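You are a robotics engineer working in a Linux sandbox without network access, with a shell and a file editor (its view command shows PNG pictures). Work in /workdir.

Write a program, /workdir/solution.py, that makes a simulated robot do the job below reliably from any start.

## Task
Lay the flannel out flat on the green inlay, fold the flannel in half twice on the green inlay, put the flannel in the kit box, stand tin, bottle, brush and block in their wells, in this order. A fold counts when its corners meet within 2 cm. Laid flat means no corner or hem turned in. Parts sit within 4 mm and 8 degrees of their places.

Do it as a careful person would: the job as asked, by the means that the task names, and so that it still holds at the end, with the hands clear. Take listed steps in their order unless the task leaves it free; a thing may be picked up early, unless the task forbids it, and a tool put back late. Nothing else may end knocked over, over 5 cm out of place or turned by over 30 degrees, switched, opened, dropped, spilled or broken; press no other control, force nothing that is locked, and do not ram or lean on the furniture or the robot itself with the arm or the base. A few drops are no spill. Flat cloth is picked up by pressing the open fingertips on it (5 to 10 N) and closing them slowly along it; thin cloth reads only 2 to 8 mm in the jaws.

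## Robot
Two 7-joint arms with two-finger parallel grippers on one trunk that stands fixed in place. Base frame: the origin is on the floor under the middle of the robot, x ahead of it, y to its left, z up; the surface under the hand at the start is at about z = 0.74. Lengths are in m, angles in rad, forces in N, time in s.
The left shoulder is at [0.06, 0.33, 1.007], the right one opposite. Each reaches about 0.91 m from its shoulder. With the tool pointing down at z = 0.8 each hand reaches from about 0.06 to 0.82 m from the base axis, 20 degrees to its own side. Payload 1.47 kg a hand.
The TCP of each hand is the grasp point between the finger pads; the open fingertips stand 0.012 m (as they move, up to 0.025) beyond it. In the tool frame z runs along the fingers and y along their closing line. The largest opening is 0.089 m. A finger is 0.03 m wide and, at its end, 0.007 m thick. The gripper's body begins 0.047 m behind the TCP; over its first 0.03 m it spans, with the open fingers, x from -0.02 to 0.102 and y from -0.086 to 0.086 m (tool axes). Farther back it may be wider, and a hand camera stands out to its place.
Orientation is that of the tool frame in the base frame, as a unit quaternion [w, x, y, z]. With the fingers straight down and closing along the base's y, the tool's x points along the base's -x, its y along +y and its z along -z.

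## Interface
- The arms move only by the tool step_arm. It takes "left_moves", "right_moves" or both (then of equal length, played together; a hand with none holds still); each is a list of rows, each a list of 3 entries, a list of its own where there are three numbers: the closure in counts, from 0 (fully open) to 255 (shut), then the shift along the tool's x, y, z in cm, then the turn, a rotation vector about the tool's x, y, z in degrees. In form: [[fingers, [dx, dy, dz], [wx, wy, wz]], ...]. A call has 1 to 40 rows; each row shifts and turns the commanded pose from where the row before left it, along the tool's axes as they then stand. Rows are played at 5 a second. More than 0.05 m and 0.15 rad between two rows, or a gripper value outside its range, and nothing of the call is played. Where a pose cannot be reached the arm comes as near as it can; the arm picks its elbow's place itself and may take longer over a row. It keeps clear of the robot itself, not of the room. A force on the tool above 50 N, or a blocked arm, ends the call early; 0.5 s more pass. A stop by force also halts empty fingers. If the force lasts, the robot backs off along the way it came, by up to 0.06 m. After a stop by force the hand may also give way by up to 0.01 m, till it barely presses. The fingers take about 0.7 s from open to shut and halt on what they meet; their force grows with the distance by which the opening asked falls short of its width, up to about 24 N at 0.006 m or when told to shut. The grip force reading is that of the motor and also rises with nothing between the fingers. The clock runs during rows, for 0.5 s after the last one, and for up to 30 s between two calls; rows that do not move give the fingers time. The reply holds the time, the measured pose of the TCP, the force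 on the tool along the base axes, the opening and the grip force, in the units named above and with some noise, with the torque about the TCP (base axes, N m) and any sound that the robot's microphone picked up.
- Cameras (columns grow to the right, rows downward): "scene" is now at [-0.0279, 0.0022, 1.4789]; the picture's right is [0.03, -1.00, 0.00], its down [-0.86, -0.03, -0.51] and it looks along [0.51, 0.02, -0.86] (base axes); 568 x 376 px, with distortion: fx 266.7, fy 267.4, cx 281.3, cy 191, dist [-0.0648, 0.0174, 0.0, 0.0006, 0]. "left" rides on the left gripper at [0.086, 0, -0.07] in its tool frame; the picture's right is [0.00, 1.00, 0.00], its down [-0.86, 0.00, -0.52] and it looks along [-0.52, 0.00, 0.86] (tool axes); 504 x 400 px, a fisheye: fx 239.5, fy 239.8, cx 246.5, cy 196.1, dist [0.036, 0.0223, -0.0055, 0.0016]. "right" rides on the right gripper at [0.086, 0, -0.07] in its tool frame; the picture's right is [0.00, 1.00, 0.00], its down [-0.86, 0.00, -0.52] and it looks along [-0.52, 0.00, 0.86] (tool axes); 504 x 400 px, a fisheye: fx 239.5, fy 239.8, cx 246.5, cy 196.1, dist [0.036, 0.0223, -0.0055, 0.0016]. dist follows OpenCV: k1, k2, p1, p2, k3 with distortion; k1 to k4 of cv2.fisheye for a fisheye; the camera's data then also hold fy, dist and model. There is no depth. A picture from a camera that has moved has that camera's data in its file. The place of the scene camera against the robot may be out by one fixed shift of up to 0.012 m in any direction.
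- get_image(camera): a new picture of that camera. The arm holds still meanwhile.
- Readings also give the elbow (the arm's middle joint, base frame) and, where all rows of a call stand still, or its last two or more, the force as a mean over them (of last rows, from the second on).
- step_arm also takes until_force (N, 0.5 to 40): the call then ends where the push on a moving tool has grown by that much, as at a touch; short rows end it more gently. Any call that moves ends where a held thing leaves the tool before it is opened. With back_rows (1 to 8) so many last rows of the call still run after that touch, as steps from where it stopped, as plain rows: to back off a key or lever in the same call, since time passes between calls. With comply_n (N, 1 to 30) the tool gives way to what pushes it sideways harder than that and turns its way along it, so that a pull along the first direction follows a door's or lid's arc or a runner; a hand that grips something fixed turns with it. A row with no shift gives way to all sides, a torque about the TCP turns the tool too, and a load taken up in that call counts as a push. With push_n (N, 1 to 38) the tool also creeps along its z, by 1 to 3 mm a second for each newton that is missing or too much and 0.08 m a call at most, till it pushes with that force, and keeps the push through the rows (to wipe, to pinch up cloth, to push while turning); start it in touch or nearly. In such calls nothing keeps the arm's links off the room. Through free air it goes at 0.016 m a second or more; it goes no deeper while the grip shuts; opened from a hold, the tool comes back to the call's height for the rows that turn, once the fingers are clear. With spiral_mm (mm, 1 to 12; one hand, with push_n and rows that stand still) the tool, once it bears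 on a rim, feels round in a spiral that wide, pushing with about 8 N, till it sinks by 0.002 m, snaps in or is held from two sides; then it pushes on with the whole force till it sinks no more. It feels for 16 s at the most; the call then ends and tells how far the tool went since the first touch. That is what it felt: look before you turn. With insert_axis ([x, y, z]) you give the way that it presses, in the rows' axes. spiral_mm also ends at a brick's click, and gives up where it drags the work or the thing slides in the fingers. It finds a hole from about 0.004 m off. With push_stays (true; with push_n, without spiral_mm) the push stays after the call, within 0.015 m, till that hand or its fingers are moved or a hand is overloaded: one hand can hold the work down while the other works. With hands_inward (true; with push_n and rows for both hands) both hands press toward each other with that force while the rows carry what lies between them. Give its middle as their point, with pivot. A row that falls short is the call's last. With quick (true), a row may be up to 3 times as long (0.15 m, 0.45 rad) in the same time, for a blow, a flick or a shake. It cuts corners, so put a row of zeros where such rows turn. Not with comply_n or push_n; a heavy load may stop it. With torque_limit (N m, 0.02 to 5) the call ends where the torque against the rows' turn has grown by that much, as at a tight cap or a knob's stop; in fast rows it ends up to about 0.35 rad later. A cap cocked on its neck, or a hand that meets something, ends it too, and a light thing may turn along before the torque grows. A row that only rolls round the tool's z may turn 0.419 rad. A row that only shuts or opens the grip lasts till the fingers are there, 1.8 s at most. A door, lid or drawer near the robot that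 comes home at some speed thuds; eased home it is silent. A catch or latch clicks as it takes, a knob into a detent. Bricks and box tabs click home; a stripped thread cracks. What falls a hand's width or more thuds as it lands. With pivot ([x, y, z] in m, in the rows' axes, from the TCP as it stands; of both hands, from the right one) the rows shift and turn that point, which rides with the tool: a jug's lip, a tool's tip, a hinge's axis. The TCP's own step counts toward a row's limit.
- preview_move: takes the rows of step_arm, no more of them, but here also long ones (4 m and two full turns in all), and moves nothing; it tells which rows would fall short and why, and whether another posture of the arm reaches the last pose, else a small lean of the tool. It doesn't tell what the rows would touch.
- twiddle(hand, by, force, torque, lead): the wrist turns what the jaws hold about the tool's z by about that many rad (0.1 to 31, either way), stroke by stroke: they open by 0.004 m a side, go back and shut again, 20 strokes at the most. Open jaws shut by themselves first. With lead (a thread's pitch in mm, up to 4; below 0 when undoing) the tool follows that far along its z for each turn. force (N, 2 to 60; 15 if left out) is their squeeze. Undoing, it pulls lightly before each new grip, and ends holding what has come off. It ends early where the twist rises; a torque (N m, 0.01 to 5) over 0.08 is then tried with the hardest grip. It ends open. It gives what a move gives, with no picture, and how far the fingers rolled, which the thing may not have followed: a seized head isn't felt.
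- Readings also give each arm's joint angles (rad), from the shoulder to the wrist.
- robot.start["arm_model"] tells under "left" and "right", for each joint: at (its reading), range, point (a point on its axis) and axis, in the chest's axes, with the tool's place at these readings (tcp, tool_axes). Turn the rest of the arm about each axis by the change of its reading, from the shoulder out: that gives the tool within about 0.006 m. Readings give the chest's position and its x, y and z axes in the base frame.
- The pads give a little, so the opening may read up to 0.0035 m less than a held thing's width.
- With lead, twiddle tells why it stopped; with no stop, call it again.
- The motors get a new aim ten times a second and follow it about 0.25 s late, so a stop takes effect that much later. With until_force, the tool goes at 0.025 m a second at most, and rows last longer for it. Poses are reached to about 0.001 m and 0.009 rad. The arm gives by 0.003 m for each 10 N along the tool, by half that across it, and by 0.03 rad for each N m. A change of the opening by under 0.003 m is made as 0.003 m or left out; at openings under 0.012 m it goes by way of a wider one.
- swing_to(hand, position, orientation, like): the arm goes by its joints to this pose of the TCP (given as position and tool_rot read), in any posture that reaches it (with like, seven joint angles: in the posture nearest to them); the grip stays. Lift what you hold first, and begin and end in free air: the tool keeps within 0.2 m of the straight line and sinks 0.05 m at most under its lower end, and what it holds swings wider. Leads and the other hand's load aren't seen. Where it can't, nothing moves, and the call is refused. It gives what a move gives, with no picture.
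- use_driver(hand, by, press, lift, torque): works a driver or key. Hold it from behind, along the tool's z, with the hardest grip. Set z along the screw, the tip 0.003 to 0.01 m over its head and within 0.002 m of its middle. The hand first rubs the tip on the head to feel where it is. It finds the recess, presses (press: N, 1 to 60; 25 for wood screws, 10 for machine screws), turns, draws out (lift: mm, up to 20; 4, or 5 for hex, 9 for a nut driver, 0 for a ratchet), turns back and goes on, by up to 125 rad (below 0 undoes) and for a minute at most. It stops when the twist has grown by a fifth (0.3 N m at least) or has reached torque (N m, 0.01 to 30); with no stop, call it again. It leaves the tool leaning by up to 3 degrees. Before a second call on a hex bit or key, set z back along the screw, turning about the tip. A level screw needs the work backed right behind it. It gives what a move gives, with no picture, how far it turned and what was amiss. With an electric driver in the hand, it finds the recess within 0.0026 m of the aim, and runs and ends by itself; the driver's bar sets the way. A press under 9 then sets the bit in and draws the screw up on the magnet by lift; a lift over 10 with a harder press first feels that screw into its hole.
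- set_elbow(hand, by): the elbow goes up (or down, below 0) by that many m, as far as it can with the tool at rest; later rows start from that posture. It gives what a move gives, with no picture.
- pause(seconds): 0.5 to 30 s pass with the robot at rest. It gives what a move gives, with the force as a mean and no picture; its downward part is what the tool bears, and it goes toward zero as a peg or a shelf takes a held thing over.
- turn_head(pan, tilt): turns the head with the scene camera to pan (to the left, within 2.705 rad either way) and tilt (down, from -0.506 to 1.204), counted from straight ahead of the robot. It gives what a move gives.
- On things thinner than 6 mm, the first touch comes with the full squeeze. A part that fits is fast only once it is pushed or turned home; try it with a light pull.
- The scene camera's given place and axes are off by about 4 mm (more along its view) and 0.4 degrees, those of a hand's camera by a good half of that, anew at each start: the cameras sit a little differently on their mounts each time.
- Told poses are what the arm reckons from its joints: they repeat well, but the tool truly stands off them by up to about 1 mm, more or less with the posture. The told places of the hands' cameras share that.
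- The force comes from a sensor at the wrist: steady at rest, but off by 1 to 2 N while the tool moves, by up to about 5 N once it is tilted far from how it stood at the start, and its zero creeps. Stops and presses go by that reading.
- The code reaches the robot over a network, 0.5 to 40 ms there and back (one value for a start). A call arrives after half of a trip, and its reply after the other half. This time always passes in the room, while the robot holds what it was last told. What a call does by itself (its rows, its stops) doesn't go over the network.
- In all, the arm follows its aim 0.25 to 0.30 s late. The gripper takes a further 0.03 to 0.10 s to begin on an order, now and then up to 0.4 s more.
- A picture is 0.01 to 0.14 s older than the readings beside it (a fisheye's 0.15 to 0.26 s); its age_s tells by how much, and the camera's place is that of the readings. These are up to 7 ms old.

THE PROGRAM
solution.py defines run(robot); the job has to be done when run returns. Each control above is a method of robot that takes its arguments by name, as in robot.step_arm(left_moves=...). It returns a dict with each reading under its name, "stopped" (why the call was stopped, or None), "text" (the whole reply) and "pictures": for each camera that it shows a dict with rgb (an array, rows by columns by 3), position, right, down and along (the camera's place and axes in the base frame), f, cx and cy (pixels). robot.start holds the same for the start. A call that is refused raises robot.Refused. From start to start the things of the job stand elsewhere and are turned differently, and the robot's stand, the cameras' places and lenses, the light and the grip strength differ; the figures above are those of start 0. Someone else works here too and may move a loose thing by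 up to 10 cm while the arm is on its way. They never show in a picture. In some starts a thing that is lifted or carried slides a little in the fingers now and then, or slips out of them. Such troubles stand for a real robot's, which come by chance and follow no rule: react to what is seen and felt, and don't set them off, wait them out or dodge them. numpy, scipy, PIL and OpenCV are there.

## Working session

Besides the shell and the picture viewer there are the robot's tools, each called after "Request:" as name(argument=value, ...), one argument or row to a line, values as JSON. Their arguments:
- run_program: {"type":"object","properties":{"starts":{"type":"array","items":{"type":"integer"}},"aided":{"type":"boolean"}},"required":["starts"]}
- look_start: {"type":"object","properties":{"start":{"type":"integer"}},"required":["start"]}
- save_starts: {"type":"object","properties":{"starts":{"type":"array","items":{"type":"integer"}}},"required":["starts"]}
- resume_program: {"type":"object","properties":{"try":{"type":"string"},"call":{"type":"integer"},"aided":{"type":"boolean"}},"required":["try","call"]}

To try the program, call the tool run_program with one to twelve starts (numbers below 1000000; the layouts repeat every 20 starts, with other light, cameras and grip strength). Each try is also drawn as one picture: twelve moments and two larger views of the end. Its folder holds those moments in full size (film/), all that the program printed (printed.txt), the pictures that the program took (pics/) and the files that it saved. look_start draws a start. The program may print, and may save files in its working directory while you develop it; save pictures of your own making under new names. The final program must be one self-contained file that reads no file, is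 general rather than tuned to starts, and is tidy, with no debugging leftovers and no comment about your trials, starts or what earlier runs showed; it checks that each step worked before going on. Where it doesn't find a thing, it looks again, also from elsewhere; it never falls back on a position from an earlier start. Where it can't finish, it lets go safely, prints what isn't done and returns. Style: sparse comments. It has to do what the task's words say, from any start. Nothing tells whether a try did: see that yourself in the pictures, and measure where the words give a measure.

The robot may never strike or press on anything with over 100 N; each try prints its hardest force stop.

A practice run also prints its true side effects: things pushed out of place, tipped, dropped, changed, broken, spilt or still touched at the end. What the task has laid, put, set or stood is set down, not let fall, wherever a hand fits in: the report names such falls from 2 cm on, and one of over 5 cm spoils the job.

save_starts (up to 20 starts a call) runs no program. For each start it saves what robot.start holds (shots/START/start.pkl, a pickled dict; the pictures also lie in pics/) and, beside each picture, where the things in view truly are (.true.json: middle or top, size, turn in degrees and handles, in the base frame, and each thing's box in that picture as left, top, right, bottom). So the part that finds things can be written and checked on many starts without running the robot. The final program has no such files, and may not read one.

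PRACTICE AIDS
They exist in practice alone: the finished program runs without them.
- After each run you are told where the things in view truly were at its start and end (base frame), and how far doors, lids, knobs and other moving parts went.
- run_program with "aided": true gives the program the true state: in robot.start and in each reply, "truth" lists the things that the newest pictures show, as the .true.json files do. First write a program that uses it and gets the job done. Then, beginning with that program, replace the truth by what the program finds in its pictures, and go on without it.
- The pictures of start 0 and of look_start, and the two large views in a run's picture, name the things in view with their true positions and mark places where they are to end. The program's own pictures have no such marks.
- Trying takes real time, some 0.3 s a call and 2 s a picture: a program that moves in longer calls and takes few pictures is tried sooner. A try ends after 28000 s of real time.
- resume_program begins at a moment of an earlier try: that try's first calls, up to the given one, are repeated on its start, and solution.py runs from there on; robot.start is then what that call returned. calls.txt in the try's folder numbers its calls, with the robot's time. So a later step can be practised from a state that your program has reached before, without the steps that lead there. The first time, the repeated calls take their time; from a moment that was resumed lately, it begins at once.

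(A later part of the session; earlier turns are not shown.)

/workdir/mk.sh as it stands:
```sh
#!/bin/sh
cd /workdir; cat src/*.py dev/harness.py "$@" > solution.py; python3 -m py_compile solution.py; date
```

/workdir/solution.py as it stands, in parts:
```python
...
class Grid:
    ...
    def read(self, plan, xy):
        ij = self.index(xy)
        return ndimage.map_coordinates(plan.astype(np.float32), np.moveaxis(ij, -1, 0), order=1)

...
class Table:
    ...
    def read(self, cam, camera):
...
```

```bash
cd /workdir; cat src/70_things.py src/72_scene.py
```

```text
def lathe(*rings):
    return np.array([at(radius * toward(a), z) for radius, z in rings for a in range(0, 360, 15)])


def colour(cam, name):
    """How much each pixel looks like a part's colour, from 0 to 1."""
    red, blue = cam.red, cam.blue
    if name == 'label':
        tests = ramp(blue - red, 0.1, 0.5), ramp(blue, 0.12, 0.3)
    elif name == 'lid':
        bright = ramp(blue, 0.0, 0.08), ramp(red, 0.36, 0.26), ramp(cam.level, 0.5, 0.7), ramp(red, -0.15, -0.05)
        tests = [np.maximum(np.minimum.reduce(bright), colour(cam, 'label'))]
    elif name == 'teal':
        tests = ramp(red, -0.1, -0.5), ramp(blue, 0.35, 0.2)
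    elif name == 'white or teal':
        bright = np.maximum(ramp(cam.level, 0.42, 0.62), ramp(red, -0.1, -0.3))
        not_green = np.maximum(ramp(np.abs(red), 0.04, 0.13), ramp(cam.level, 0.95, 1.15))
        tests = ramp(blue, -0.2, -0.03), ramp(blue, 0.35, 0.2), ramp(red, 0.45, 0.3), bright, not_green
    elif name == 'handle':
        tests = ramp(red, 0.45, 0.54), ramp(blue, -0.31, -0.44), ramp(blue, -0.8, -0.65)
    elif name == 'bristle':
        tests = ramp(blue, -0.21, -0.14), ramp(blue, 0.02, -0.04), ramp(red, 0.08, 0.17), ramp(red, 0.43, 0.33)
    else:
        tests = ramp(red, 0.25, 0.5), ramp(blue, -0.16, 0.06)
    return np.minimum.reduce(tests) * ~cam.hidden


class Kind:
    """One of the four things: its size, the height of the fingertips on it, and its convex parts by colour."""

    def __init__(self, name, width, length, hold, key, parts):
        self.name, self.width, self.length, self.hold, self.key, self.parts = name, width, length, hold, key, parts
        self.square = name == 'block'
        radius = width / 2 * (1.4 if self.square else 1.0)
        self.skin = lathe(*[(radius, z * length) for z in (-0.5, -0.17, 0.17, 0.5)])[::2]

    def sunk(self, depth):
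        """The part of it that shows above a well."""
        parts = [(name, np.maximum(vertices, (-1, -1, depth - self.length / 2))) for name, vertices in self.parts]
        return Kind(self.name, self.width, self.length, self.hold, self.key, parts)


KINDS = [
    Kind('tin', 0.044, 0.034, 0.022, 'label', [('lid', lathe((0.022, 0.0162), (0.022, 0.017)))]),
    Kind('bottle', 0.022, 0.072, 0.036, 'teal', [
        ('white or teal', lathe((0.011, -0.036), (0.011, 0.017), (0.008, 0.023))),
        ('teal', lathe((0.008, 0.023), (0.008, 0.036)))]),
    Kind('brush', 0.034, 0.054, 0.024, 'handle', [
        ('handle', lathe((0.017, -0.027), (0.017, 0.009), (0.014, 0.013))),
        ('bristle', lathe((0.013, 0.013), (0.0135, 0.027)))]),
    Kind('block', 0.025, 0.06, 0.03, 'pink', [('pink', (np.argwhere(np.ones((2, 2, 2))) - 0.5) * (0.025, 0.025, 0.06))])]
NAMES = [kind.name for kind in KINDS]


class Peep:
    """A square-on cut of a picture around a place, measured in metres at that place."""

    def __init__(self, cam, kind, spot, cell):
        self.eye, self.range, self.soft = cam.pos, norm(spot - cam.pos), 1.5 * cell
        along = unit(spot - cam.pos)
        right = unit(np.cross(cam.rot[:, 1], along))
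        self.rot = np.array([right, np.cross(along, right), along]).T
        steps = np.arange(-0.07, 0.07, cell)
        uv = np.stack(np.meshgrid(steps, steps), -1)
        points = spot + uv @ self.rot[:, :2].T
        shown = ~grow(cam.sample(cam.hidden, points, 1.0) > 0, 1)
        blur = 0.6 * cell / self.range * cam.f[0]
        self.maps = np.array([cam.sample(cv2.GaussianBlur(colour(cam, name), (0, 0), blur), points)[shown]
                              for name, _ in kind.parts])
        self.uv = uv[shown]

    def keep(self, which):
        self.uv, self.maps = self.uv[which], self.maps[:, which]

    def outside(self, vertices):
        q = (vertices - self.eye) @ self.rot
        flat = q[:, :2] / q[:, 2:] * self.range
        hull = flat[cv2.convexHull(np.float32(flat * 1000), returnPoints=False)[:, 0]]
        normals = (np.roll(hull, -1, 0) - hull) @ [[0, -1], [1, 0]]
        normals /= np.linalg.norm(normals, axis=1, keepdims=True) + 1e-12
        return (self.uv @ normals.T - np.sum(hull * normals, 1)).max(1)

    def paint(self, thing, swell=0.0):
        parts = [vertices @ thing.axes.T + thing.mid for _, vertices in thing.kind.parts]
        cover = np.array([ramp(self.outside(part) - swell, self.soft, -self.soft) for part in parts])
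        if len(parts) == 2:
            joint = thing.mid + thing.axis * thing.kind.parts[1][1][0, 2]
            front = int((self.eye - joint) @ thing.axis > 0)
            cover[1 - front] *= 1 - cover[front]
        return cover


class Thing:
    """A thing's pose: its middle, and its axes with z from its foot to its top."""

    def __init__(self, kind, mid, axes, match=1.0):
        self.kind, self.mid, self.axes, self.match = kind, np.array(mid, float), axes, match
        self.axis = axes[:, 2]
        self.tilt = float(np.degrees(np.arccos(np.clip(self.axis[2], -1, 1))))
        self.drop = kind.length / 2 * abs(self.axis[2]) + kind.width / 2 * norm(self.axis[:2])

    def moved(self, shift, R=np.eye(3)):
        return Thing(self.kind, self.mid + shift, R @ self.axes, self.match)

    def carried(self, p, R):
        """Its pose in the world if this is its pose in a tool that stands at p, R."""
        return Thing(self.kind, p + R @ self.mid, R @ self.axes, self.match)

    def held_from(self, p, R):
        return self.carried(-R.T @ p, R.T)

    def distance(self, points):
        q, r, h = (points - self.mid) @ self.axes, self.kind.width / 2, self.kind.length / 2
        if self.kind.square:
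            return box_distance(q, (r, r, h))
        return box_distance(np.stack([np.hypot(q[..., 0], q[..., 1]), q[..., 2]], -1), (r, h))

    def fitted(self, peeps, rounds, stiffness=0.02):
        """The nearby pose that best explains the colours in the pictures; stiffness is per mm and per degree."""
        scale = np.r_[[0.001] * 3, [np.radians(1)] * 3, 0.001]
        stiffness = np.r_[np.broadcast_to(stiffness, 6), 2.0]

        def posed(v):
            return Thing(self.kind, self.mid + v[:3] * scale[:3], turn(v[3:6] * scale[3:6]) @ self.axes)

        def misfit(v):
            thing = posed(v)
            return np.concatenate([(p.paint(thing, v[6] * scale[6]) - p.maps).ravel() for p in peeps] + [v * stiffness])

        v, damping = np.zeros(7), 0.01
        error = misfit(v)
        for _ in range(rounds):
            J = np.array([(misfit(v + step) - error) / 0.1 for step in 0.1 * np.eye(7)])
            for _ in range(4):
                step = -np.linalg.solve(J @ J.T + damping * np.eye(7), J @ error)
                trial = misfit(v + step)
                if norm(trial) < norm(error):
                    break
                damping *= 10
            else:
                break
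            v, error, damping = v + step, trial, damping / 3
            if np.abs(step).max() < 0.05:
                break
        thing = posed(v)
        painted = [(p.paint(thing), p.maps) for p in peeps]
        thing.gain = sum(np.sum(c * (2 * m - c)) for c, m in painted)
        thing.match = min([np.sum(c * m) / np.sum(c * c) for c, m in painted if np.sum(c * c) > 10], default=0.0)
        return thing

    def sharpened(self, cams, stiffness=0.02):
        peeps = [Peep(cam, self.kind, self.mid, 0.0008) for cam in cams]
        for peep in peeps:
            parts = [np.abs(peep.outside(vertices @ self.axes.T + self.mid)) for _, vertices in self.kind.parts]
            peep.keep(np.min(parts, 0) < 0.005)
        return self.fitted(peeps, 12, stiffness)


def sight(table, cam, kind, near=None):
    """The line of sight to the biggest patch of a thing's telling colour on the table, or None."""
    labels, n = ndimage.label(colour(cam, kind.key) > 0.6)
    best = (0.00007, None)
    for k, window in enumerate(ndimage.find_objects(labels), 1):
        px = (np.argwhere(labels[window] == k) + [window[0].start, window[1].start])[:, ::-1]
        if len(px) < 6:
            continue
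        spot = cam.on_plane(px.mean(0), table.z + 0.03)
        area = len(px) * (norm(spot - cam.pos) / cam.f[0]) ** 2
        on_table = table.low[0] - 0.05 < spot[0] < table.high[0] + 0.2 and table.rig.wall < spot[1] < table.high[1] + 0.08
        if on_table and best[0] < area < 0.005 and (near is None or norm(spot[:2] - near[:2]) < 0.09):
            best = (area, unit(spot - cam.pos))
    return best[1]


def locate(table, cams, kind, near=None):
    """A thing's pose from pictures taken at different places; None if fewer than two show it."""
    rays = [(cam, ray) for cam in cams for ray in [sight(table, cam, kind, near)] if ray is not None]
    if len(rays) < 2:
        return None
    A, b = 0.01 * np.outer(UP, UP), 0.01 * UP * (table.z + 0.03)
    for cam, ray in rays:
        square = np.eye(3) - np.outer(ray, ray)
        A, b = A + square, b + square @ cam.pos
    spot = np.linalg.solve(A, b)
    cams = [cam for cam, _ in rays]
    peeps = [Peep(cam, kind, spot, 0.003) for cam in cams]
    lying = [spin(a) @ turn([0, 1.3, 0]) for a in range(0, 180 if kind.square else 360, 45)]
    starts = [Thing(kind, spot - R[:, 2] * (0.017 if kind.name in ('tin', 'bottle') else 0), R)
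              for R in [np.eye(3), spin(45)] + lying]
    fits = sorted((start.fitted(peeps, 5) for start in starts), key=lambda thing: -thing.gain)
    thing = max((fit.fitted(peeps, 12) for fit in fits[:3]), key=lambda thing: thing.gain).sharpened(cams)
    if (kind.square or kind.name == 'tin') and thing.axis[2] < 0:
        thing = thing.moved(thing.axis * (0 if kind.square else 0.034), turn(np.pi * thing.axes[:, 0]))
    return thing if thing.match > 0.45 and -0.008 < thing.mid[2] - thing.drop - table.z < 0.05 else None


class Scene:
    """What is known of the box and the four things, kept up by the right hand's camera."""

    LOOKOUTS = [(-0.02, -0.36, 0.42, 0), (0.12, -0.2, 0.32, 30), (0.1, -0.46, 0.32, 0), (-0.12, -0.2, 0.34, 60),
                (0.02, 0.0, 0.34, 30), (-0.1, -0.45, 0.34, 90), (0.05, 0.12, 0.3, 60), (0.2, -0.34, 0.26, 0)]

    def __init__(self, table):
        self.table, self.rig = table, table.rig
        self.box = None
        self.things = {}
        self.stowed = []

    def survey(self, wanted=()):
        """Look over the table, from more and more places until the box and the wanted things show."""
        cams, box, things = [], None, {}
        for dx, dy, height, heading in self.LOOKOUTS:
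            cam = self.table.view('right', self.table.mid + (dx, dy), height, heading)
            if cam is None:
                continue
            cams.append(cam)
            box = box or self.spot_box(cam)
            if len(cams) < 3:
                continue
            for kind in KINDS:
                if kind.name not in things and kind.name not in self.stowed:
                    thing = locate(self.table, cams, kind)
                    if thing:
                        things[kind.name] = thing
            if box and all(name in things for name in wanted):
                break
        if box is None:
            raise Trouble('the kit box is not to be seen')
        self.box, self.things = box, things

    def find_box(self):
        """Check from above that the box stands where it stood, else look for it anew."""
        self.table.park('left')
        cam = self.table.view('right', self.box.mid, 0.3, self.rig.azimuth('right', self.box.mid))
        box = cam and self.spot_box(cam)
        if box and norm(box.mid - self.box.mid) < 0.01:
            self.box = box
        else:
            self.survey()

    def box_moved(self):
        """Whether the hands' cameras, from where they are, show the box in a new place."""
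        box = next(filter(None, (self.spot_box(self.table.look(hand)) for hand in HANDS[::-1])), self.box)
        moved = norm(box.mid - self.box.mid) > 0.012
        if moved:
            self.box = box
        return moved

    def spot_box(self, cam):
        box = Box.search(self.table, cam)
        return box if box and box.refine(cam, self.empty_wells()) else None

    def empty_wells(self):
        return [name for name in Box.WELLS if name not in self.stowed]

    def around(self, xy):
        """Close pictures of a place from three sides."""
        cams = []
        azimuth = self.rig.azimuth('right', xy)
        offsets = [-115, 0, 115]
        if wrap(aim_of(self.rig.axes('right'))[0] - azimuth) > 0:
            offsets.reverse()
        for offset in offsets:
            heading = azimuth + offset
            p = at(xy + 0.025 * toward(heading), self.table.z + 0.125)
            try:
                pose = self.rig.reach('right', lambda R: p, heading)
            except Unreachable:
                continue
            if self.rig.fly({'right': [(*pose, 0.0887)]}):
                cams.append(self.table.look('right'))
        return cams

    def inspect(self, kind):
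        """A thing's pose from close by."""
        for _ in range(4):
            known = self.things.get(kind.name)
            if known:
                thing = locate(self.table, self.around(known.mid[:2]), kind, known.mid)
                if thing:
                    self.things[kind.name] = thing
                    if norm(thing.mid - known.mid) < 0.03:
                        return thing
                    continue
            self.survey([kind.name])
        raise Trouble('the %s is not to be found' % kind.name)

    def study_box(self, *wells):
        """Fit the box from close pictures around some of its wells, and give the pictures."""
        for _ in range(3):
            spot = np.mean([self.box.well(name) for name in wells], 0)
            cams = self.around(spot)
            fits = [Box(self.box.mid, self.box.yaw, self.box.z) for _ in cams]
            fits = [box for box, cam in zip(fits, cams) if box.refine(cam, self.empty_wells())]
            if len(fits) >= 2 and np.ptp([box.well(wells[-1]) for box in fits], axis=0).max() < 0.005:
                self.box = Box(np.mean([box.mid for box in fits], 0), np.mean([box.yaw for box in fits]), self.box.z)
                return cams
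            if fits and not self.empty_wells():
                return cams
            self.survey()
        raise Trouble('the wells are not to be seen')

    def seat(self, kind, yaw=0.0):
        """A thing's pose when it stands in its well."""
        z = self.table.z + Box.FLOOR + kind.length / 2
        return Thing(kind, at(self.box.well(kind.name), z), spin(self.box.yaw + yaw))

    def in_well(self, thing):
        off = thing.mid - self.seat(thing.kind).mid
        return thing.match > 0.45 and norm(off[:2]) < 0.008 and abs(off[2]) < 0.007 and thing.tilt < 9

    def is_seated(self, kind, cams):
        seat = self.seat(kind.sunk(Box.INSERT - Box.FLOOR))
        return self.in_well(seat.fitted([Peep(cam, seat.kind, seat.mid, 0.002) for cam in cams], 10, 0.1))

    def distance(self, points, skip=None):
        """From points to the box and to the things that stand about."""
        things = [thing for name, thing in self.things.items() if name != skip]
        things += [self.seat(kind) for kind in KINDS if kind.name in self.stowed]
        return np.min([solid.distance(points) for solid in [self.box, *things]], 0)

    def clearance(self, hand, q, opening, skip=None, held=None):
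        """The least gap from an arm, and from what it holds, to the things on the table and to the table."""
        p, R = self.rig.chain[hand].frames(q)[:2]
        points, radii = (part[2:] for part in self.rig.balls(hand, q, opening))
        gap = np.min(points[:, 2] - radii) - self.table.z
        fingers = finger_balls(opening)
        fine = np.vstack([fingers, [(0.102, y, -0.047, 0.002) for y in (-0.025, 0.025)]])
        if held:
            skin = held.kind.skin @ held.axes.T + held.mid
            fine = np.vstack([fine, np.c_[skin, np.zeros(len(skin))]])
            gap = min(gap, np.min((p + skin @ R.T)[:, 2]) - self.table.z)
        points, radii = np.vstack([points, p + fine[:, :3] @ R.T]), np.r_[radii, fine[:, 3]]
        return min(gap, np.min(self.distance(points, skip) - radii))
```

```bash
cd /workdir; rm -rf state/v*; ./mk.sh dev/h2.py dev/h3.py dev/x14.py; python -c "import ast;ast.parse(open('solution.py').read())"; wc -l solution.py; cp -r src /tmp/src_v7
```

```text
2558 solution.py
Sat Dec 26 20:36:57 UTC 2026
```

Request:
run_program(
  starts=[72,73,74,75,76,77,78,79,80,81,82,83],
  aided=true,
)

```text
start 72: the program ran to its end; ended at 616 s after 306 calls; force stops 0; side effects: none; picture: runs/062_start72/film.png
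truly, at the start (base frame, m): flannel middle [0.398, 0.149, 0.757], its own corners [[0.516, 0.167, 0.741], [0.432, 0.135, 0.741], [0.255, 0.083, 0.741], [0.426, 0.242, 0.741]], 30% lying open; green inlay top [0.47, 0.15, 0.74], turned -90.0 degrees; kit box top [0.371, -0.123, 0.746], turned 167.0 degrees; kit box middle [0.363, -0.155, 0.755], turned 167.0 degrees; polish tin middle [0.566, -0.096, 0.763], turned -178.0 degrees; cleaner bottle middle [0.658, -0.305, 0.751], turned -89.0 degrees; round brush middle [0.64, -0.157, 0.77], turned 175.0 degrees; buffing block middle [0.519, -0.16, 0.752], turned 164.0 degrees; small goods board middle [0.59, -0.21, 0.743], turned -90.0 degrees
truly, at the end (base frame, m): flannel middle [0.518, 0.217, 0.745], its own corners [[0.449, 0.181, 0.744], [0.577, 0.429, 0.747], [0.343, 0.24, 0.747], [0.555, 0.059, 0.741]], 57% lying open; green inlay top [0.47, 0.15, 0.74], turned -90.0 degrees; kit box top [0.371, -0.123, 0.746], turned 167.0 degrees; kit box middle [0.363, -0.155, 0.755], turned 167.0 degrees; polish tin middle [0.566, -0.096, 0.763], turned -178.0 degrees; cleaner bottle middle [0.658, -0.305, 0.751], turned -89.0 degrees; round brush middle [0.64, -0.157, 0.77], turned 175.0 degrees; buffing block middle [0.519, -0.16, 0.752], turned 164.0 degrees; small goods board middle [0.59, -0.21, 0.743], turned -90.0 degrees; purple t-shirt middle [0.463, 0.73, 0.772], its own corners (two of the hem, then the upper outer ends) [[0.384, 0.725, 0.741], [0.456, 0.734, 0.741], [0.512, 0.631, 0.741], [0.408, 0.806, 0.741]], the middle of its top edge [0.547, 0.707, 0.745], 20% lying open
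Not put away: flannel, tin, bottle, brush, block (time)

start 73: the program ran to its end; ended at 824 s after 418 calls; force stops 0; side effects: none; picture: runs/062_start73/film.png
truly, at the start (base frame, m): flannel middle [0.483, 0.133, 0.757], its own corners [[0.59, 0.177, 0.741], [0.493, 0.136, 0.741], [0.321, 0.068, 0.741], [0.536, 0.181, 0.743]], 28% lying open; green inlay top [0.47, 0.2, 0.74], turned -90.0 degrees; kit box top [0.413, -0.137, 0.746], turned 97.0 degrees; kit box middle [0.38, -0.141, 0.755], turned 97.0 degrees; polish tin middle [0.637, -0.204, 0.763], turned 172.0 degrees; cleaner bottle middle [0.631, -0.034, 0.782], turned -97.0 degrees; round brush middle [0.6, -0.102, 0.773], turned -19.0 degrees; buffing block middle [0.555, -0.313, 0.752], turned 156.0 degrees; small goods board middle [0.615, -0.157, 0.743], turned -97.0 degrees
truly, at the end (base frame, m): flannel middle [0.416, -0.14, 0.751], its own corners [[0.323, -0.082, 0.748], [0.345, -0.085, 0.768], [0.324, -0.088, 0.761], [0.34, -0.098, 0.756]], 25% lying open; green inlay top [0.47, 0.2, 0.74], turned -90.0 degrees; kit box top [0.411, -0.138, 0.746], turned 97.0 degrees; kit box middle [0.378, -0.142, 0.755], turned 97.0 degrees; polish tin middle [0.291, -0.218, 0.765], turned 71.0 degrees; cleaner bottle middle [0.285, -0.169, 0.784], turned -22.0 degrees; round brush middle [0.277, -0.126, 0.775], turned 54.0 degrees; buffing block middle [0.273, -0.079, 0.778], turned -173.0 degrees; small goods board middle [0.615, -0.157, 0.743], turned -97.0 degrees; purple t-shirt middle [0.463, 0.779, 0.772], its own corners (two of the hem, then the upper outer ends) [[0.384, 0.775, 0.741], [0.456, 0.783, 0.741], [0.512, 0.681, 0.741], [0.408, 0.856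, 0.741]], the middle of its top edge [0.547, 0.757, 0.745], 20% lying open

start 74: the program ran to its end; ended at 97 s after 81 calls; force stops 0; side effects: none; picture: runs/062_start74/film.png
truly, at the start (base frame, m): flannel middle [0.492, 0.226, 0.758], its own corners [[0.626, 0.231, 0.743], [0.5, 0.22, 0.741], [0.358, 0.161, 0.741], [0.535, 0.275, 0.745]], 26% lying open; green inlay top [0.52, 0.2, 0.74], turned -90.0 degrees; kit box top [0.444, -0.111, 0.746], turned 163.0 degrees; kit box middle [0.435, -0.143, 0.755], turned 163.0 degrees; polish tin middle [0.689, -0.223, 0.761], turned 162.0 degrees; cleaner bottle middle [0.636, -0.279, 0.782], turned 87.0 degrees; round brush middle [0.693, -0.114, 0.77], turned 77.0 degrees; buffing block middle [0.616, -0.092, 0.776], turned 37.0 degrees; small goods board middle [0.645, -0.158, 0.743], turned -91.0 degrees
truly, at the end (base frame, m): flannel middle [0.492, 0.226, 0.758], its own corners [[0.626, 0.231, 0.743], [0.5, 0.22, 0.741], [0.358, 0.161, 0.741], [0.535, 0.275, 0.745]], 26% lying open; green inlay top [0.52, 0.2, 0.74], turned -90.0 degrees; kit box top [0.444, -0.111, 0.746], turned 163.0 degrees; kit box middle [0.435, -0.143, 0.755], turned 163.0 degrees; polish tin middle [0.689, -0.223, 0.761], turned 162.0 degrees; cleaner bottle middle [0.636, -0.279, 0.782], turned 87.0 degrees; round brush middle [0.693, -0.114, 0.77], turned 77.0 degrees; buffing block middle [0.616, -0.092, 0.776], turned 37.0 degrees; small goods board middle [0.645, -0.158, 0.743], turned -91.0 degrees; purple t-shirt middle [0.513, 0.779, 0.772], its own corners (two of the hem, then the upper outer ends) [[0.434, 0.775, 0.741], [0.506, 0.783, 0.741], [0.562, 0.681, 0.741], [0.458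, 0.856, 0.741]], the middle of its top edge [0.597, 0.757, 0.745], 20% lying open
Not put away: flannel, tin, bottle, brush, block (the flannel does not lie flat)

start 75: the program ran to its end; ended at 553 s after 289 calls; force stops 0; side effects: none; picture: runs/062_start75/film.png
truly, at the start (base frame, m): flannel middle [0.518, 0.071, 0.756], its own corners [[0.613, 0.136, 0.741], [0.526, 0.082, 0.74], [0.368, -0.017, 0.741], [0.559, 0.121, 0.774]], 27% lying open; green inlay top [0.52, 0.1, 0.74], turned -90.0 degrees; kit box top [0.437, -0.35, 0.746], turned -10.0 degrees; kit box middle [0.443, -0.318, 0.755], turned -10.0 degrees; polish tin middle [0.642, -0.278, 0.763], turned -93.0 degrees; cleaner bottle middle [0.646, -0.397, 0.776], turned 82.0 degrees; round brush middle [0.645, -0.206, 0.773], turned -93.0 degrees; buffing block middle [0.675, -0.127, 0.776], turned -138.0 degrees; small goods board middle [0.644, -0.242, 0.743], turned -93.0 degrees
truly, at the end (base frame, m): flannel middle [0.423, -0.354, 0.75], its own corners [[0.352, -0.273, 0.753], [0.352, -0.272, 0.754], [0.367, -0.269, 0.749], [0.355, -0.274, 0.751]], 25% lying open; green inlay top [0.52, 0.1, 0.74], turned -90.0 degrees; kit box top [0.437, -0.349, 0.746], turned -11.0 degrees; kit box middle [0.443, -0.316, 0.755], turned -11.0 degrees; polish tin middle [0.397, -0.209, 0.765], turned -132.0 degrees; cleaner bottle middle [0.446, -0.218, 0.784], turned 72.0 degrees; round brush middle [0.49, -0.227, 0.775], turned -119.0 degrees; buffing block middle [0.535, -0.235, 0.778], turned 169.0 degrees; small goods board middle [0.644, -0.242, 0.743], turned -93.0 degrees; purple t-shirt middle [0.513, 0.68, 0.772], its own corners (two of the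 hem, then the upper outer ends) [[0.434, 0.675, 0.741], [0.506, 0.684, 0.741], [0.562, 0.581, 0.741], [0.458, 0.756, 0.741]], the middle of its top edge [0.597, 0.657, 0.745], 20% lying open

start 76: the program ran to its end; ended at 587 s after 313 calls; force stops 0; side effects: none; picture: runs/062_start76/film.png
truly, at the start (base frame, m): flannel middle [0.481, 0.102, 0.753], its own corners [[0.597, 0.106, 0.741], [0.492, 0.089, 0.74], [0.314, 0.075, 0.741], [0.514, 0.169, 0.741]], 26% lying open; green inlay top [0.57, 0.15, 0.74], turned -90.0 degrees; kit box top [0.467, -0.308, 0.746], turned -17.0 degrees; kit box middle [0.477, -0.276, 0.755], turned -17.0 degrees; polish tin middle [0.676, -0.28, 0.763], turned -107.0 degrees; cleaner bottle middle [0.678, -0.333, 0.782], turned -92.0 degrees; round brush middle [0.683, -0.197, 0.773], turned -92.0 degrees; buffing block middle [0.788, -0.12, 0.752], turned -87.0 degrees; small goods board middle [0.682, -0.233, 0.743], turned -92.0 degrees
truly, at the end (base frame, m): flannel middle [0.473, -0.314, 0.75], its own corners [[0.428, -0.22, 0.757], [0.423, -0.233, 0.747], [0.412, -0.228, 0.751], [0.415, -0.225, 0.753]], 25% lying open; green inlay top [0.57, 0.15, 0.74], turned -90.0 degrees; kit box top [0.467, -0.309, 0.746], turned -17.0 degrees; kit box middle [0.477, -0.277, 0.755], turned -17.0 degrees; polish tin middle [0.444, -0.166, 0.765], turned 175.0 degrees; cleaner bottle middle [0.49, -0.18, 0.784], turned -108.0 degrees; round brush middle [0.534, -0.193, 0.775], turned -125.0 degrees; buffing block middle [0.577, -0.207, 0.778], turned -107.0 degrees; small goods board middle [0.682, -0.233, 0.743], turned -92.0 degrees; purple t-shirt middle [0.563, 0.73, 0.772],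 its own corners (two of the hem, then the upper outer ends) [[0.484, 0.725, 0.741], [0.556, 0.734, 0.741], [0.612, 0.631, 0.741], [0.508, 0.806, 0.741]], the middle of its top edge [0.647, 0.707, 0.745], 20% lying open

start 77: the program ran to its end; ended at 620 s after 304 calls; force stops 0; side effects: none; picture: runs/062_start77/film.png
truly, at the start (base frame, m): flannel middle [0.458, 0.144, 0.756], its own corners [[0.544, 0.224, 0.741], [0.467, 0.155, 0.741], [0.346, 0.001, 0.741], [0.445, 0.224, 0.741]], 30% lying open; green inlay top [0.47, 0.15, 0.74], turned -90.0 degrees; kit box top [0.411, -0.145, 0.746], turned 177.0 degrees; kit box middle [0.409, -0.178, 0.755], turned 177.0 degrees; polish tin middle [0.622, -0.252, 0.763], turned -78.0 degrees; cleaner bottle middle [0.567, -0.35, 0.776], turned 133.0 degrees; round brush middle [0.671, -0.147, 0.757], turned 103.0 degrees; buffing block middle [0.594, -0.119, 0.776], turned -78.0 degrees; small goods board middle [0.615, -0.217, 0.743], turned -78.0 degrees
truly, at the end (base frame, m): flannel middle [0.404, -0.146, 0.753], its own corners [[0.336, -0.078, 0.757], [0.341, -0.095, 0.749], [0.337, -0.065, 0.747], [0.386, -0.103, 0.747]], 23% lying open; green inlay top [0.47, 0.15, 0.74], turned -90.0 degrees; kit box top [0.411, -0.145, 0.746], turned 177.0 degrees; kit box middle [0.41, -0.178, 0.755], turned 177.0 degrees; polish tin middle [0.622, -0.252, 0.763], turned -78.0 degrees; cleaner bottle middle [0.567, -0.35, 0.776], turned 133.0 degrees; round brush middle [0.671, -0.147, 0.757], turned 103.0 degrees; buffing block middle [0.594, -0.119, 0.776], turned -78.0 degrees; small goods board middle [0.615, -0.217, 0.743], turned -78.0 degrees; purple t-shirt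 middle [0.463, 0.729, 0.772], its own corners (two of the hem, then the upper outer ends) [[0.384, 0.725, 0.741], [0.456, 0.733, 0.741], [0.512, 0.631, 0.741], [0.408, 0.806, 0.741]], the middle of its top edge [0.547, 0.707, 0.745], 20% lying open
Not put away: tin, bottle, brush, block (time)

start 78: the program ran to its end; ended at 528 s after 252 calls; force stops 0; side effects: none; picture: runs/062_start78/film.png
truly, at the start (base frame, m): flannel middle [0.451, 0.144, 0.758], its own corners [[0.554, 0.159, 0.741], [0.449, 0.142, 0.741], [0.331, 0.103, 0.766], [0.503, 0.139, 0.782]], 19% lying open; green inlay top [0.47, 0.15, 0.74], turned -90.0 degrees; kit box top [0.354, -0.216, 0.746], turned -81.0 degrees; kit box middle [0.387, -0.211, 0.755], turned -81.0 degrees; polish tin middle [0.59, -0.246, 0.763], turned -90.0 degrees; cleaner bottle middle [0.613, -0.379, 0.751], turned 0.0 degrees; round brush middle [0.604, -0.171, 0.773], turned -18.0 degrees; buffing block middle [0.59, -0.11, 0.776], turned -90.0 degrees; small goods board middle [0.59, -0.21, 0.743], turned -90.0 degrees
truly, at the end (base frame, m): flannel middle [0.508, 0.139, 0.742], its own corners [[0.367, 0.305, 0.747], [0.664, 0.281, 0.745], [0.657, -0.026, 0.745], [0.351, -0.006, 0.743]], 94% lying open; green inlay top [0.47, 0.15, 0.74], turned -90.0 degrees; kit box top [0.354, -0.216, 0.746], turned -81.0 degrees; kit box middle [0.387, -0.211, 0.755], turned -81.0 degrees; polish tin middle [0.59, -0.246, 0.763], turned -90.0 degrees; cleaner bottle middle [0.613, -0.379, 0.751], turned 0.0 degrees; round brush middle [0.604, -0.171, 0.773], turned -18.0 degrees; buffing block middle [0.59, -0.11, 0.776], turned -90.0 degrees; small goods board middle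 [0.59, -0.21, 0.743], turned -90.0 degrees; purple t-shirt middle [0.463, 0.729, 0.772], its own corners (two of the hem, then the upper outer ends) [[0.384, 0.725, 0.741], [0.456, 0.733, 0.741], [0.512, 0.631, 0.741], [0.408, 0.806, 0.741]], the middle of its top edge [0.547, 0.707, 0.745], 20% lying open
Not put away: flannel, tin, bottle, brush, block (time)

start 79: the program ran to its end; ended at 758 s after 407 calls; force stops 0; side effects: none; picture: runs/062_start79/film.png
truly, at the start (base frame, m): flannel middle [0.483, 0.117, 0.755], its own corners [[0.559, 0.2, 0.741], [0.465, 0.146, 0.741], [0.39, -0.029, 0.741], [0.486, 0.185, 0.741]], 30% lying open; green inlay top [0.52, 0.15, 0.74], turned -90.0 degrees; kit box top [0.414, -0.166, 0.746], turned -85.0 degrees; kit box middle [0.447, -0.163, 0.755], turned -85.0 degrees; polish tin middle [0.64, -0.246, 0.763], turned -90.0 degrees; cleaner bottle middle [0.708, -0.315, 0.751], turned -90.0 degrees; round brush middle [0.63, -0.172, 0.773], turned 149.0 degrees; buffing block middle [0.729, -0.227, 0.752], turned -113.0 degrees; small goods board middle [0.64, -0.21, 0.743], turned -90.0 degrees
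truly, at the end (base frame, m): flannel middle [0.414, -0.172, 0.752], its own corners [[0.326, -0.113, 0.759], [0.33, -0.108, 0.747], [0.341, -0.102, 0.754], [0.331, -0.112, 0.759]], 24% lying open; green inlay top [0.52, 0.15, 0.74], turned -90.0 degrees; kit box top [0.414, -0.166, 0.746], turned -85.0 degrees; kit box middle [0.447, -0.163, 0.755], turned -85.0 degrees; polish tin middle [0.538, -0.09, 0.765], turned -27.0 degrees; cleaner bottle middle [0.543, -0.14, 0.784], turned 53.0 degrees; round brush middle [0.546, -0.185, 0.775], turned -137.0 degrees; buffing block middle [0.55, -0.23, 0.778], turned -175.0 degrees; small goods board middle [0.64, -0.21, 0.743], turned -90.0 degrees; purple t-shirt middle [0.513, 0.729, 0.772], its own corners (two of the hem, then the upper outer ends) [[0.434, 0.725, 0.741], [0.506, 0.733, 0.741], [0.562, 0.631, 0.741], [0.458, 0.806, 0.741]], the middle of its top edge [0.597, 0.707, 0.745], 20% lying open

start 80: the program ran to its end; ended at 664 s after 375 calls; force stops 0; side effects: none; picture: runs/062_start80/film.png
truly, at the start (base frame, m): flannel middle [0.469, 0.105, 0.756], its own corners [[0.581, 0.131, 0.741], [0.478, 0.104, 0.74], [0.302, 0.063, 0.741], [0.522, 0.137, 0.749]], 26% lying open; green inlay top [0.47, 0.1, 0.74], turned -90.0 degrees; kit box top [0.343, -0.265, 0.746], turned -109.0 degrees; kit box middle [0.374, -0.276, 0.755], turned -109.0 degrees; polish tin middle [0.622, -0.325, 0.763], turned 105.0 degrees; cleaner bottle middle [0.623, -0.411, 0.751], turned -173.0 degrees; round brush middle [0.633, -0.209, 0.773], turned 112.0 degrees; buffing block middle [0.606, -0.161, 0.776], turned -126.0 degrees; small goods board middle [0.614, -0.243, 0.743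], turned -82.0 degrees
truly, at the end (base frame, m): flannel middle [0.505, 0.068, 0.742], its own corners [[0.359, -0.099, 0.745], [0.34, 0.216, 0.741], [0.654, 0.233, 0.748], [0.659, -0.066, 0.741]], 97% lying open; green inlay top [0.47, 0.1, 0.74], turned -90.0 degrees; kit box top [0.343, -0.265, 0.746], turned -109.0 degrees; kit box middle [0.374, -0.276, 0.755], turned -109.0 degrees; polish tin middle [0.622, -0.325, 0.763], turned 105.0 degrees; cleaner bottle middle [0.623, -0.411, 0.751], turned -173.0 degrees; round brush middle [0.633, -0.209, 0.773], turned 112.0 degrees; buffing block middle [0.606, -0.161, 0.776], turned -126.0 degrees; small goods board middle [0.614, -0.243, 0.743], turned -82.0 degrees; purple t-shirt middle [0.463, 0.679, 0.772], its own corners (two of the hem, then the upper outer ends) [[0.384, 0.675, 0.741], [0.456, 0.683, 0.741], [0.512, 0.581, 0.741], [0.408, 0.756, 0.741]], the middle of its top edge [0.547, 0.657, 0.745], 20% lying open
Not put away: flannel, tin, bottle, brush, block (time)

start 81: the program ran to its end; ended at 635 s after 332 calls; force stops 0; side effects: none; picture: runs/062_start81/film.png
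truly, at the start (base frame, m): flannel middle [0.405, 0.152, 0.754], its own corners [[0.519, 0.179, 0.741], [0.415, 0.157, 0.741], [0.26, 0.087, 0.741], [0.404, 0.235, 0.741]], 26% lying open; green inlay top [0.47, 0.15, 0.74], turned -90.0 degrees; kit box top [0.419, -0.174, 0.746], turned 92.0 degrees; kit box middle [0.386, -0.175, 0.755], turned 92.0 degrees; polish tin middle [0.634, -0.228, 0.763], turned 42.0 degrees; cleaner bottle middle [0.584, -0.308, 0.782], turned 58.0 degrees; round brush middle [0.615, -0.119, 0.773], turned -27.0 degrees; buffing block middle [0.632, -0.071, 0.776], turned 8.0 degrees; small goods board middle [0.606, -0.19, 0.743], turned -89.0 degrees
truly, at the end (base frame, m): flannel middle [0.452, 0.144, 0.743], its own corners [[0.449, 0.296, 0.751], [0.318, 0.293, 0.742], [0.335, 0.009, 0.762], [0.463, 0.002, 0.754]], 65% lying open; green inlay top [0.47, 0.15, 0.74], turned -90.0 degrees; kit box top [0.419, -0.174, 0.746], turned 92.0 degrees; kit box middle [0.386, -0.175, 0.755], turned 92.0 degrees; polish tin middle [0.634, -0.228, 0.763], turned 42.0 degrees; cleaner bottle middle [0.584, -0.308, 0.782], turned 58.0 degrees; round brush middle [0.615, -0.119, 0.773], turned -27.0 degrees; buffing block middle [0.632, -0.071, 0.776], turned 8.0 degrees; small goods board middle [0.606, -0.19, 0.743], turned -89.0 degrees; purple t-shirt middle [0.463, 0.729, 0.772], its own corners (two of the hem, then the upper outer ends) [[0.384, 0.725, 0.741], [0.456, 0.733, 0.741], [0.512, 0.631, 0.741], [0.408, 0.806, 0.741]], the middle of its top edge [0.547, 0.707, 0.745], 20% lying open
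Not put away: flannel, tin, bottle, brush, block (time)

start 82: the program ran to its end; ended at 539 s after 274 calls; force stops 0; side effects: none; picture: runs/062_start82/film.png
truly, at the start (base frame, m): flannel middle [0.479, -0.01, 0.754], its own corners [[0.618, -0.017, 0.742], [0.493, -0.021, 0.741], [0.353, -0.102, 0.741], [0.458, 0.069, 0.741]], 28% lying open; green inlay top [0.52, 0.05, 0.74], turned -90.0 degrees; kit box top [0.391, -0.315, 0.746], turned -89.0 degrees; kit box middle [0.424, -0.314, 0.755], turned -89.0 degrees; polish tin middle [0.621, -0.355, 0.763], turned -112.0 degrees; cleaner bottle middle [0.616, -0.471, 0.751], turned -3.0 degrees; round brush middle [0.646, -0.253, 0.773], turned -109.0 degrees; buffing block middle [0.585, -0.203, 0.767], turned 92.0 degrees; small goods board middle [0.64, -0.31, 0.743], turned -90.0 degrees
truly, at the end (base frame, m): flannel middle [0.518, 0.028, 0.747], its own corners [[0.414, -0.012, 0.75], [0.554, 0.035, 0.741], [0.61, 0.207, 0.751], [0.398, 0.101, 0.76]], 51% lying open; green inlay top [0.52, 0.05, 0.74], turned -90.0 degrees; kit box top [0.391, -0.315, 0.746], turned -89.0 degrees; kit box middle [0.424, -0.314, 0.755], turned -89.0 degrees; polish tin middle [0.621, -0.355, 0.763], turned -112.0 degrees; cleaner bottle middle [0.616, -0.471, 0.751], turned -3.0 degrees; round brush middle [0.646, -0.253, 0.773], turned -109.0 degrees; buffing block middle [0.585, -0.203, 0.767], turned 91.0 degrees; small goods board middle [0.64, -0.31, 0.743], turned -90.0 degrees; purple t-shirt middle [0.513, 0.629, 0.772], its own corners (two of the hem, then the upper outer ends) [[0.434, 0.625, 0.741], [0.506, 0.633, 0.741], [0.562, 0.531, 0.741], [0.458, 0.706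, 0.741]], the middle of its top edge [0.597, 0.607, 0.745], 20% lying open
Not put away: flannel, tin, bottle, brush, block (time)

start 83: the program ran to its end; ended at 570 s after 279 calls; force stops 0; side effects: none; picture: runs/062_start83/film.png
truly, at the start (base frame, m): flannel middle [0.432, 0.085, 0.758], its own corners [[0.535, 0.14, 0.748], [0.467, 0.081, 0.74], [0.329, -0.033, 0.741], [0.382, 0.193, 0.741]], 28% lying open; green inlay top [0.47, 0.15, 0.74], turned -90.0 degrees; kit box top [0.366, -0.334, 0.746], turned -25.0 degrees; kit box middle [0.38, -0.304, 0.755], turned -25.0 degrees; polish tin middle [0.608, -0.277, 0.763], turned -91.0 degrees; cleaner bottle middle [0.577, -0.347, 0.782], turned 173.0 degrees; round brush middle [0.608, -0.205, 0.773], turned -91.0 degrees; buffing block middle [0.597, -0.08, 0.77], turned -178.0 degrees; small goods board middle [0.608, -0.241, 0.743], turned -91.0 degrees
truly, at the end (base frame, m): flannel middle [0.423, 0.163, 0.744], its own corners [[0.521, 0.308, 0.741], [0.573, 0.019, 0.752], [0.276, 0.003, 0.75], [0.268, 0.286, 0.749]], 87% lying open; green inlay top [0.47, 0.15, 0.74], turned -90.0 degrees; kit box top [0.366, -0.334, 0.746], turned -25.0 degrees; kit box middle [0.38, -0.304, 0.755], turned -25.0 degrees; polish tin middle [0.608, -0.277, 0.763], turned -91.0 degrees; cleaner bottle middle [0.577, -0.347, 0.782], turned 173.0 degrees; round brush middle [0.608, -0.205, 0.773], turned -91.0 degrees; buffing block middle [0.597, -0.08, 0.77], turned -178.0 degrees; small goods board middle [0.608, -0.241, 0.743], turned -91.0 degrees; purple t-shirt middle [0.463, 0.73, 0.772], its own corners (two of the hem, then the upper outer ends) [[0.384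, 0.725, 0.741], [0.456, 0.734, 0.741], [0.512, 0.631, 0.741], [0.408, 0.806, 0.741]], the middle of its top edge [0.547, 0.707, 0.745], 20% lying open
Not put away: flannel, tin, bottle, brush, block (time)
```

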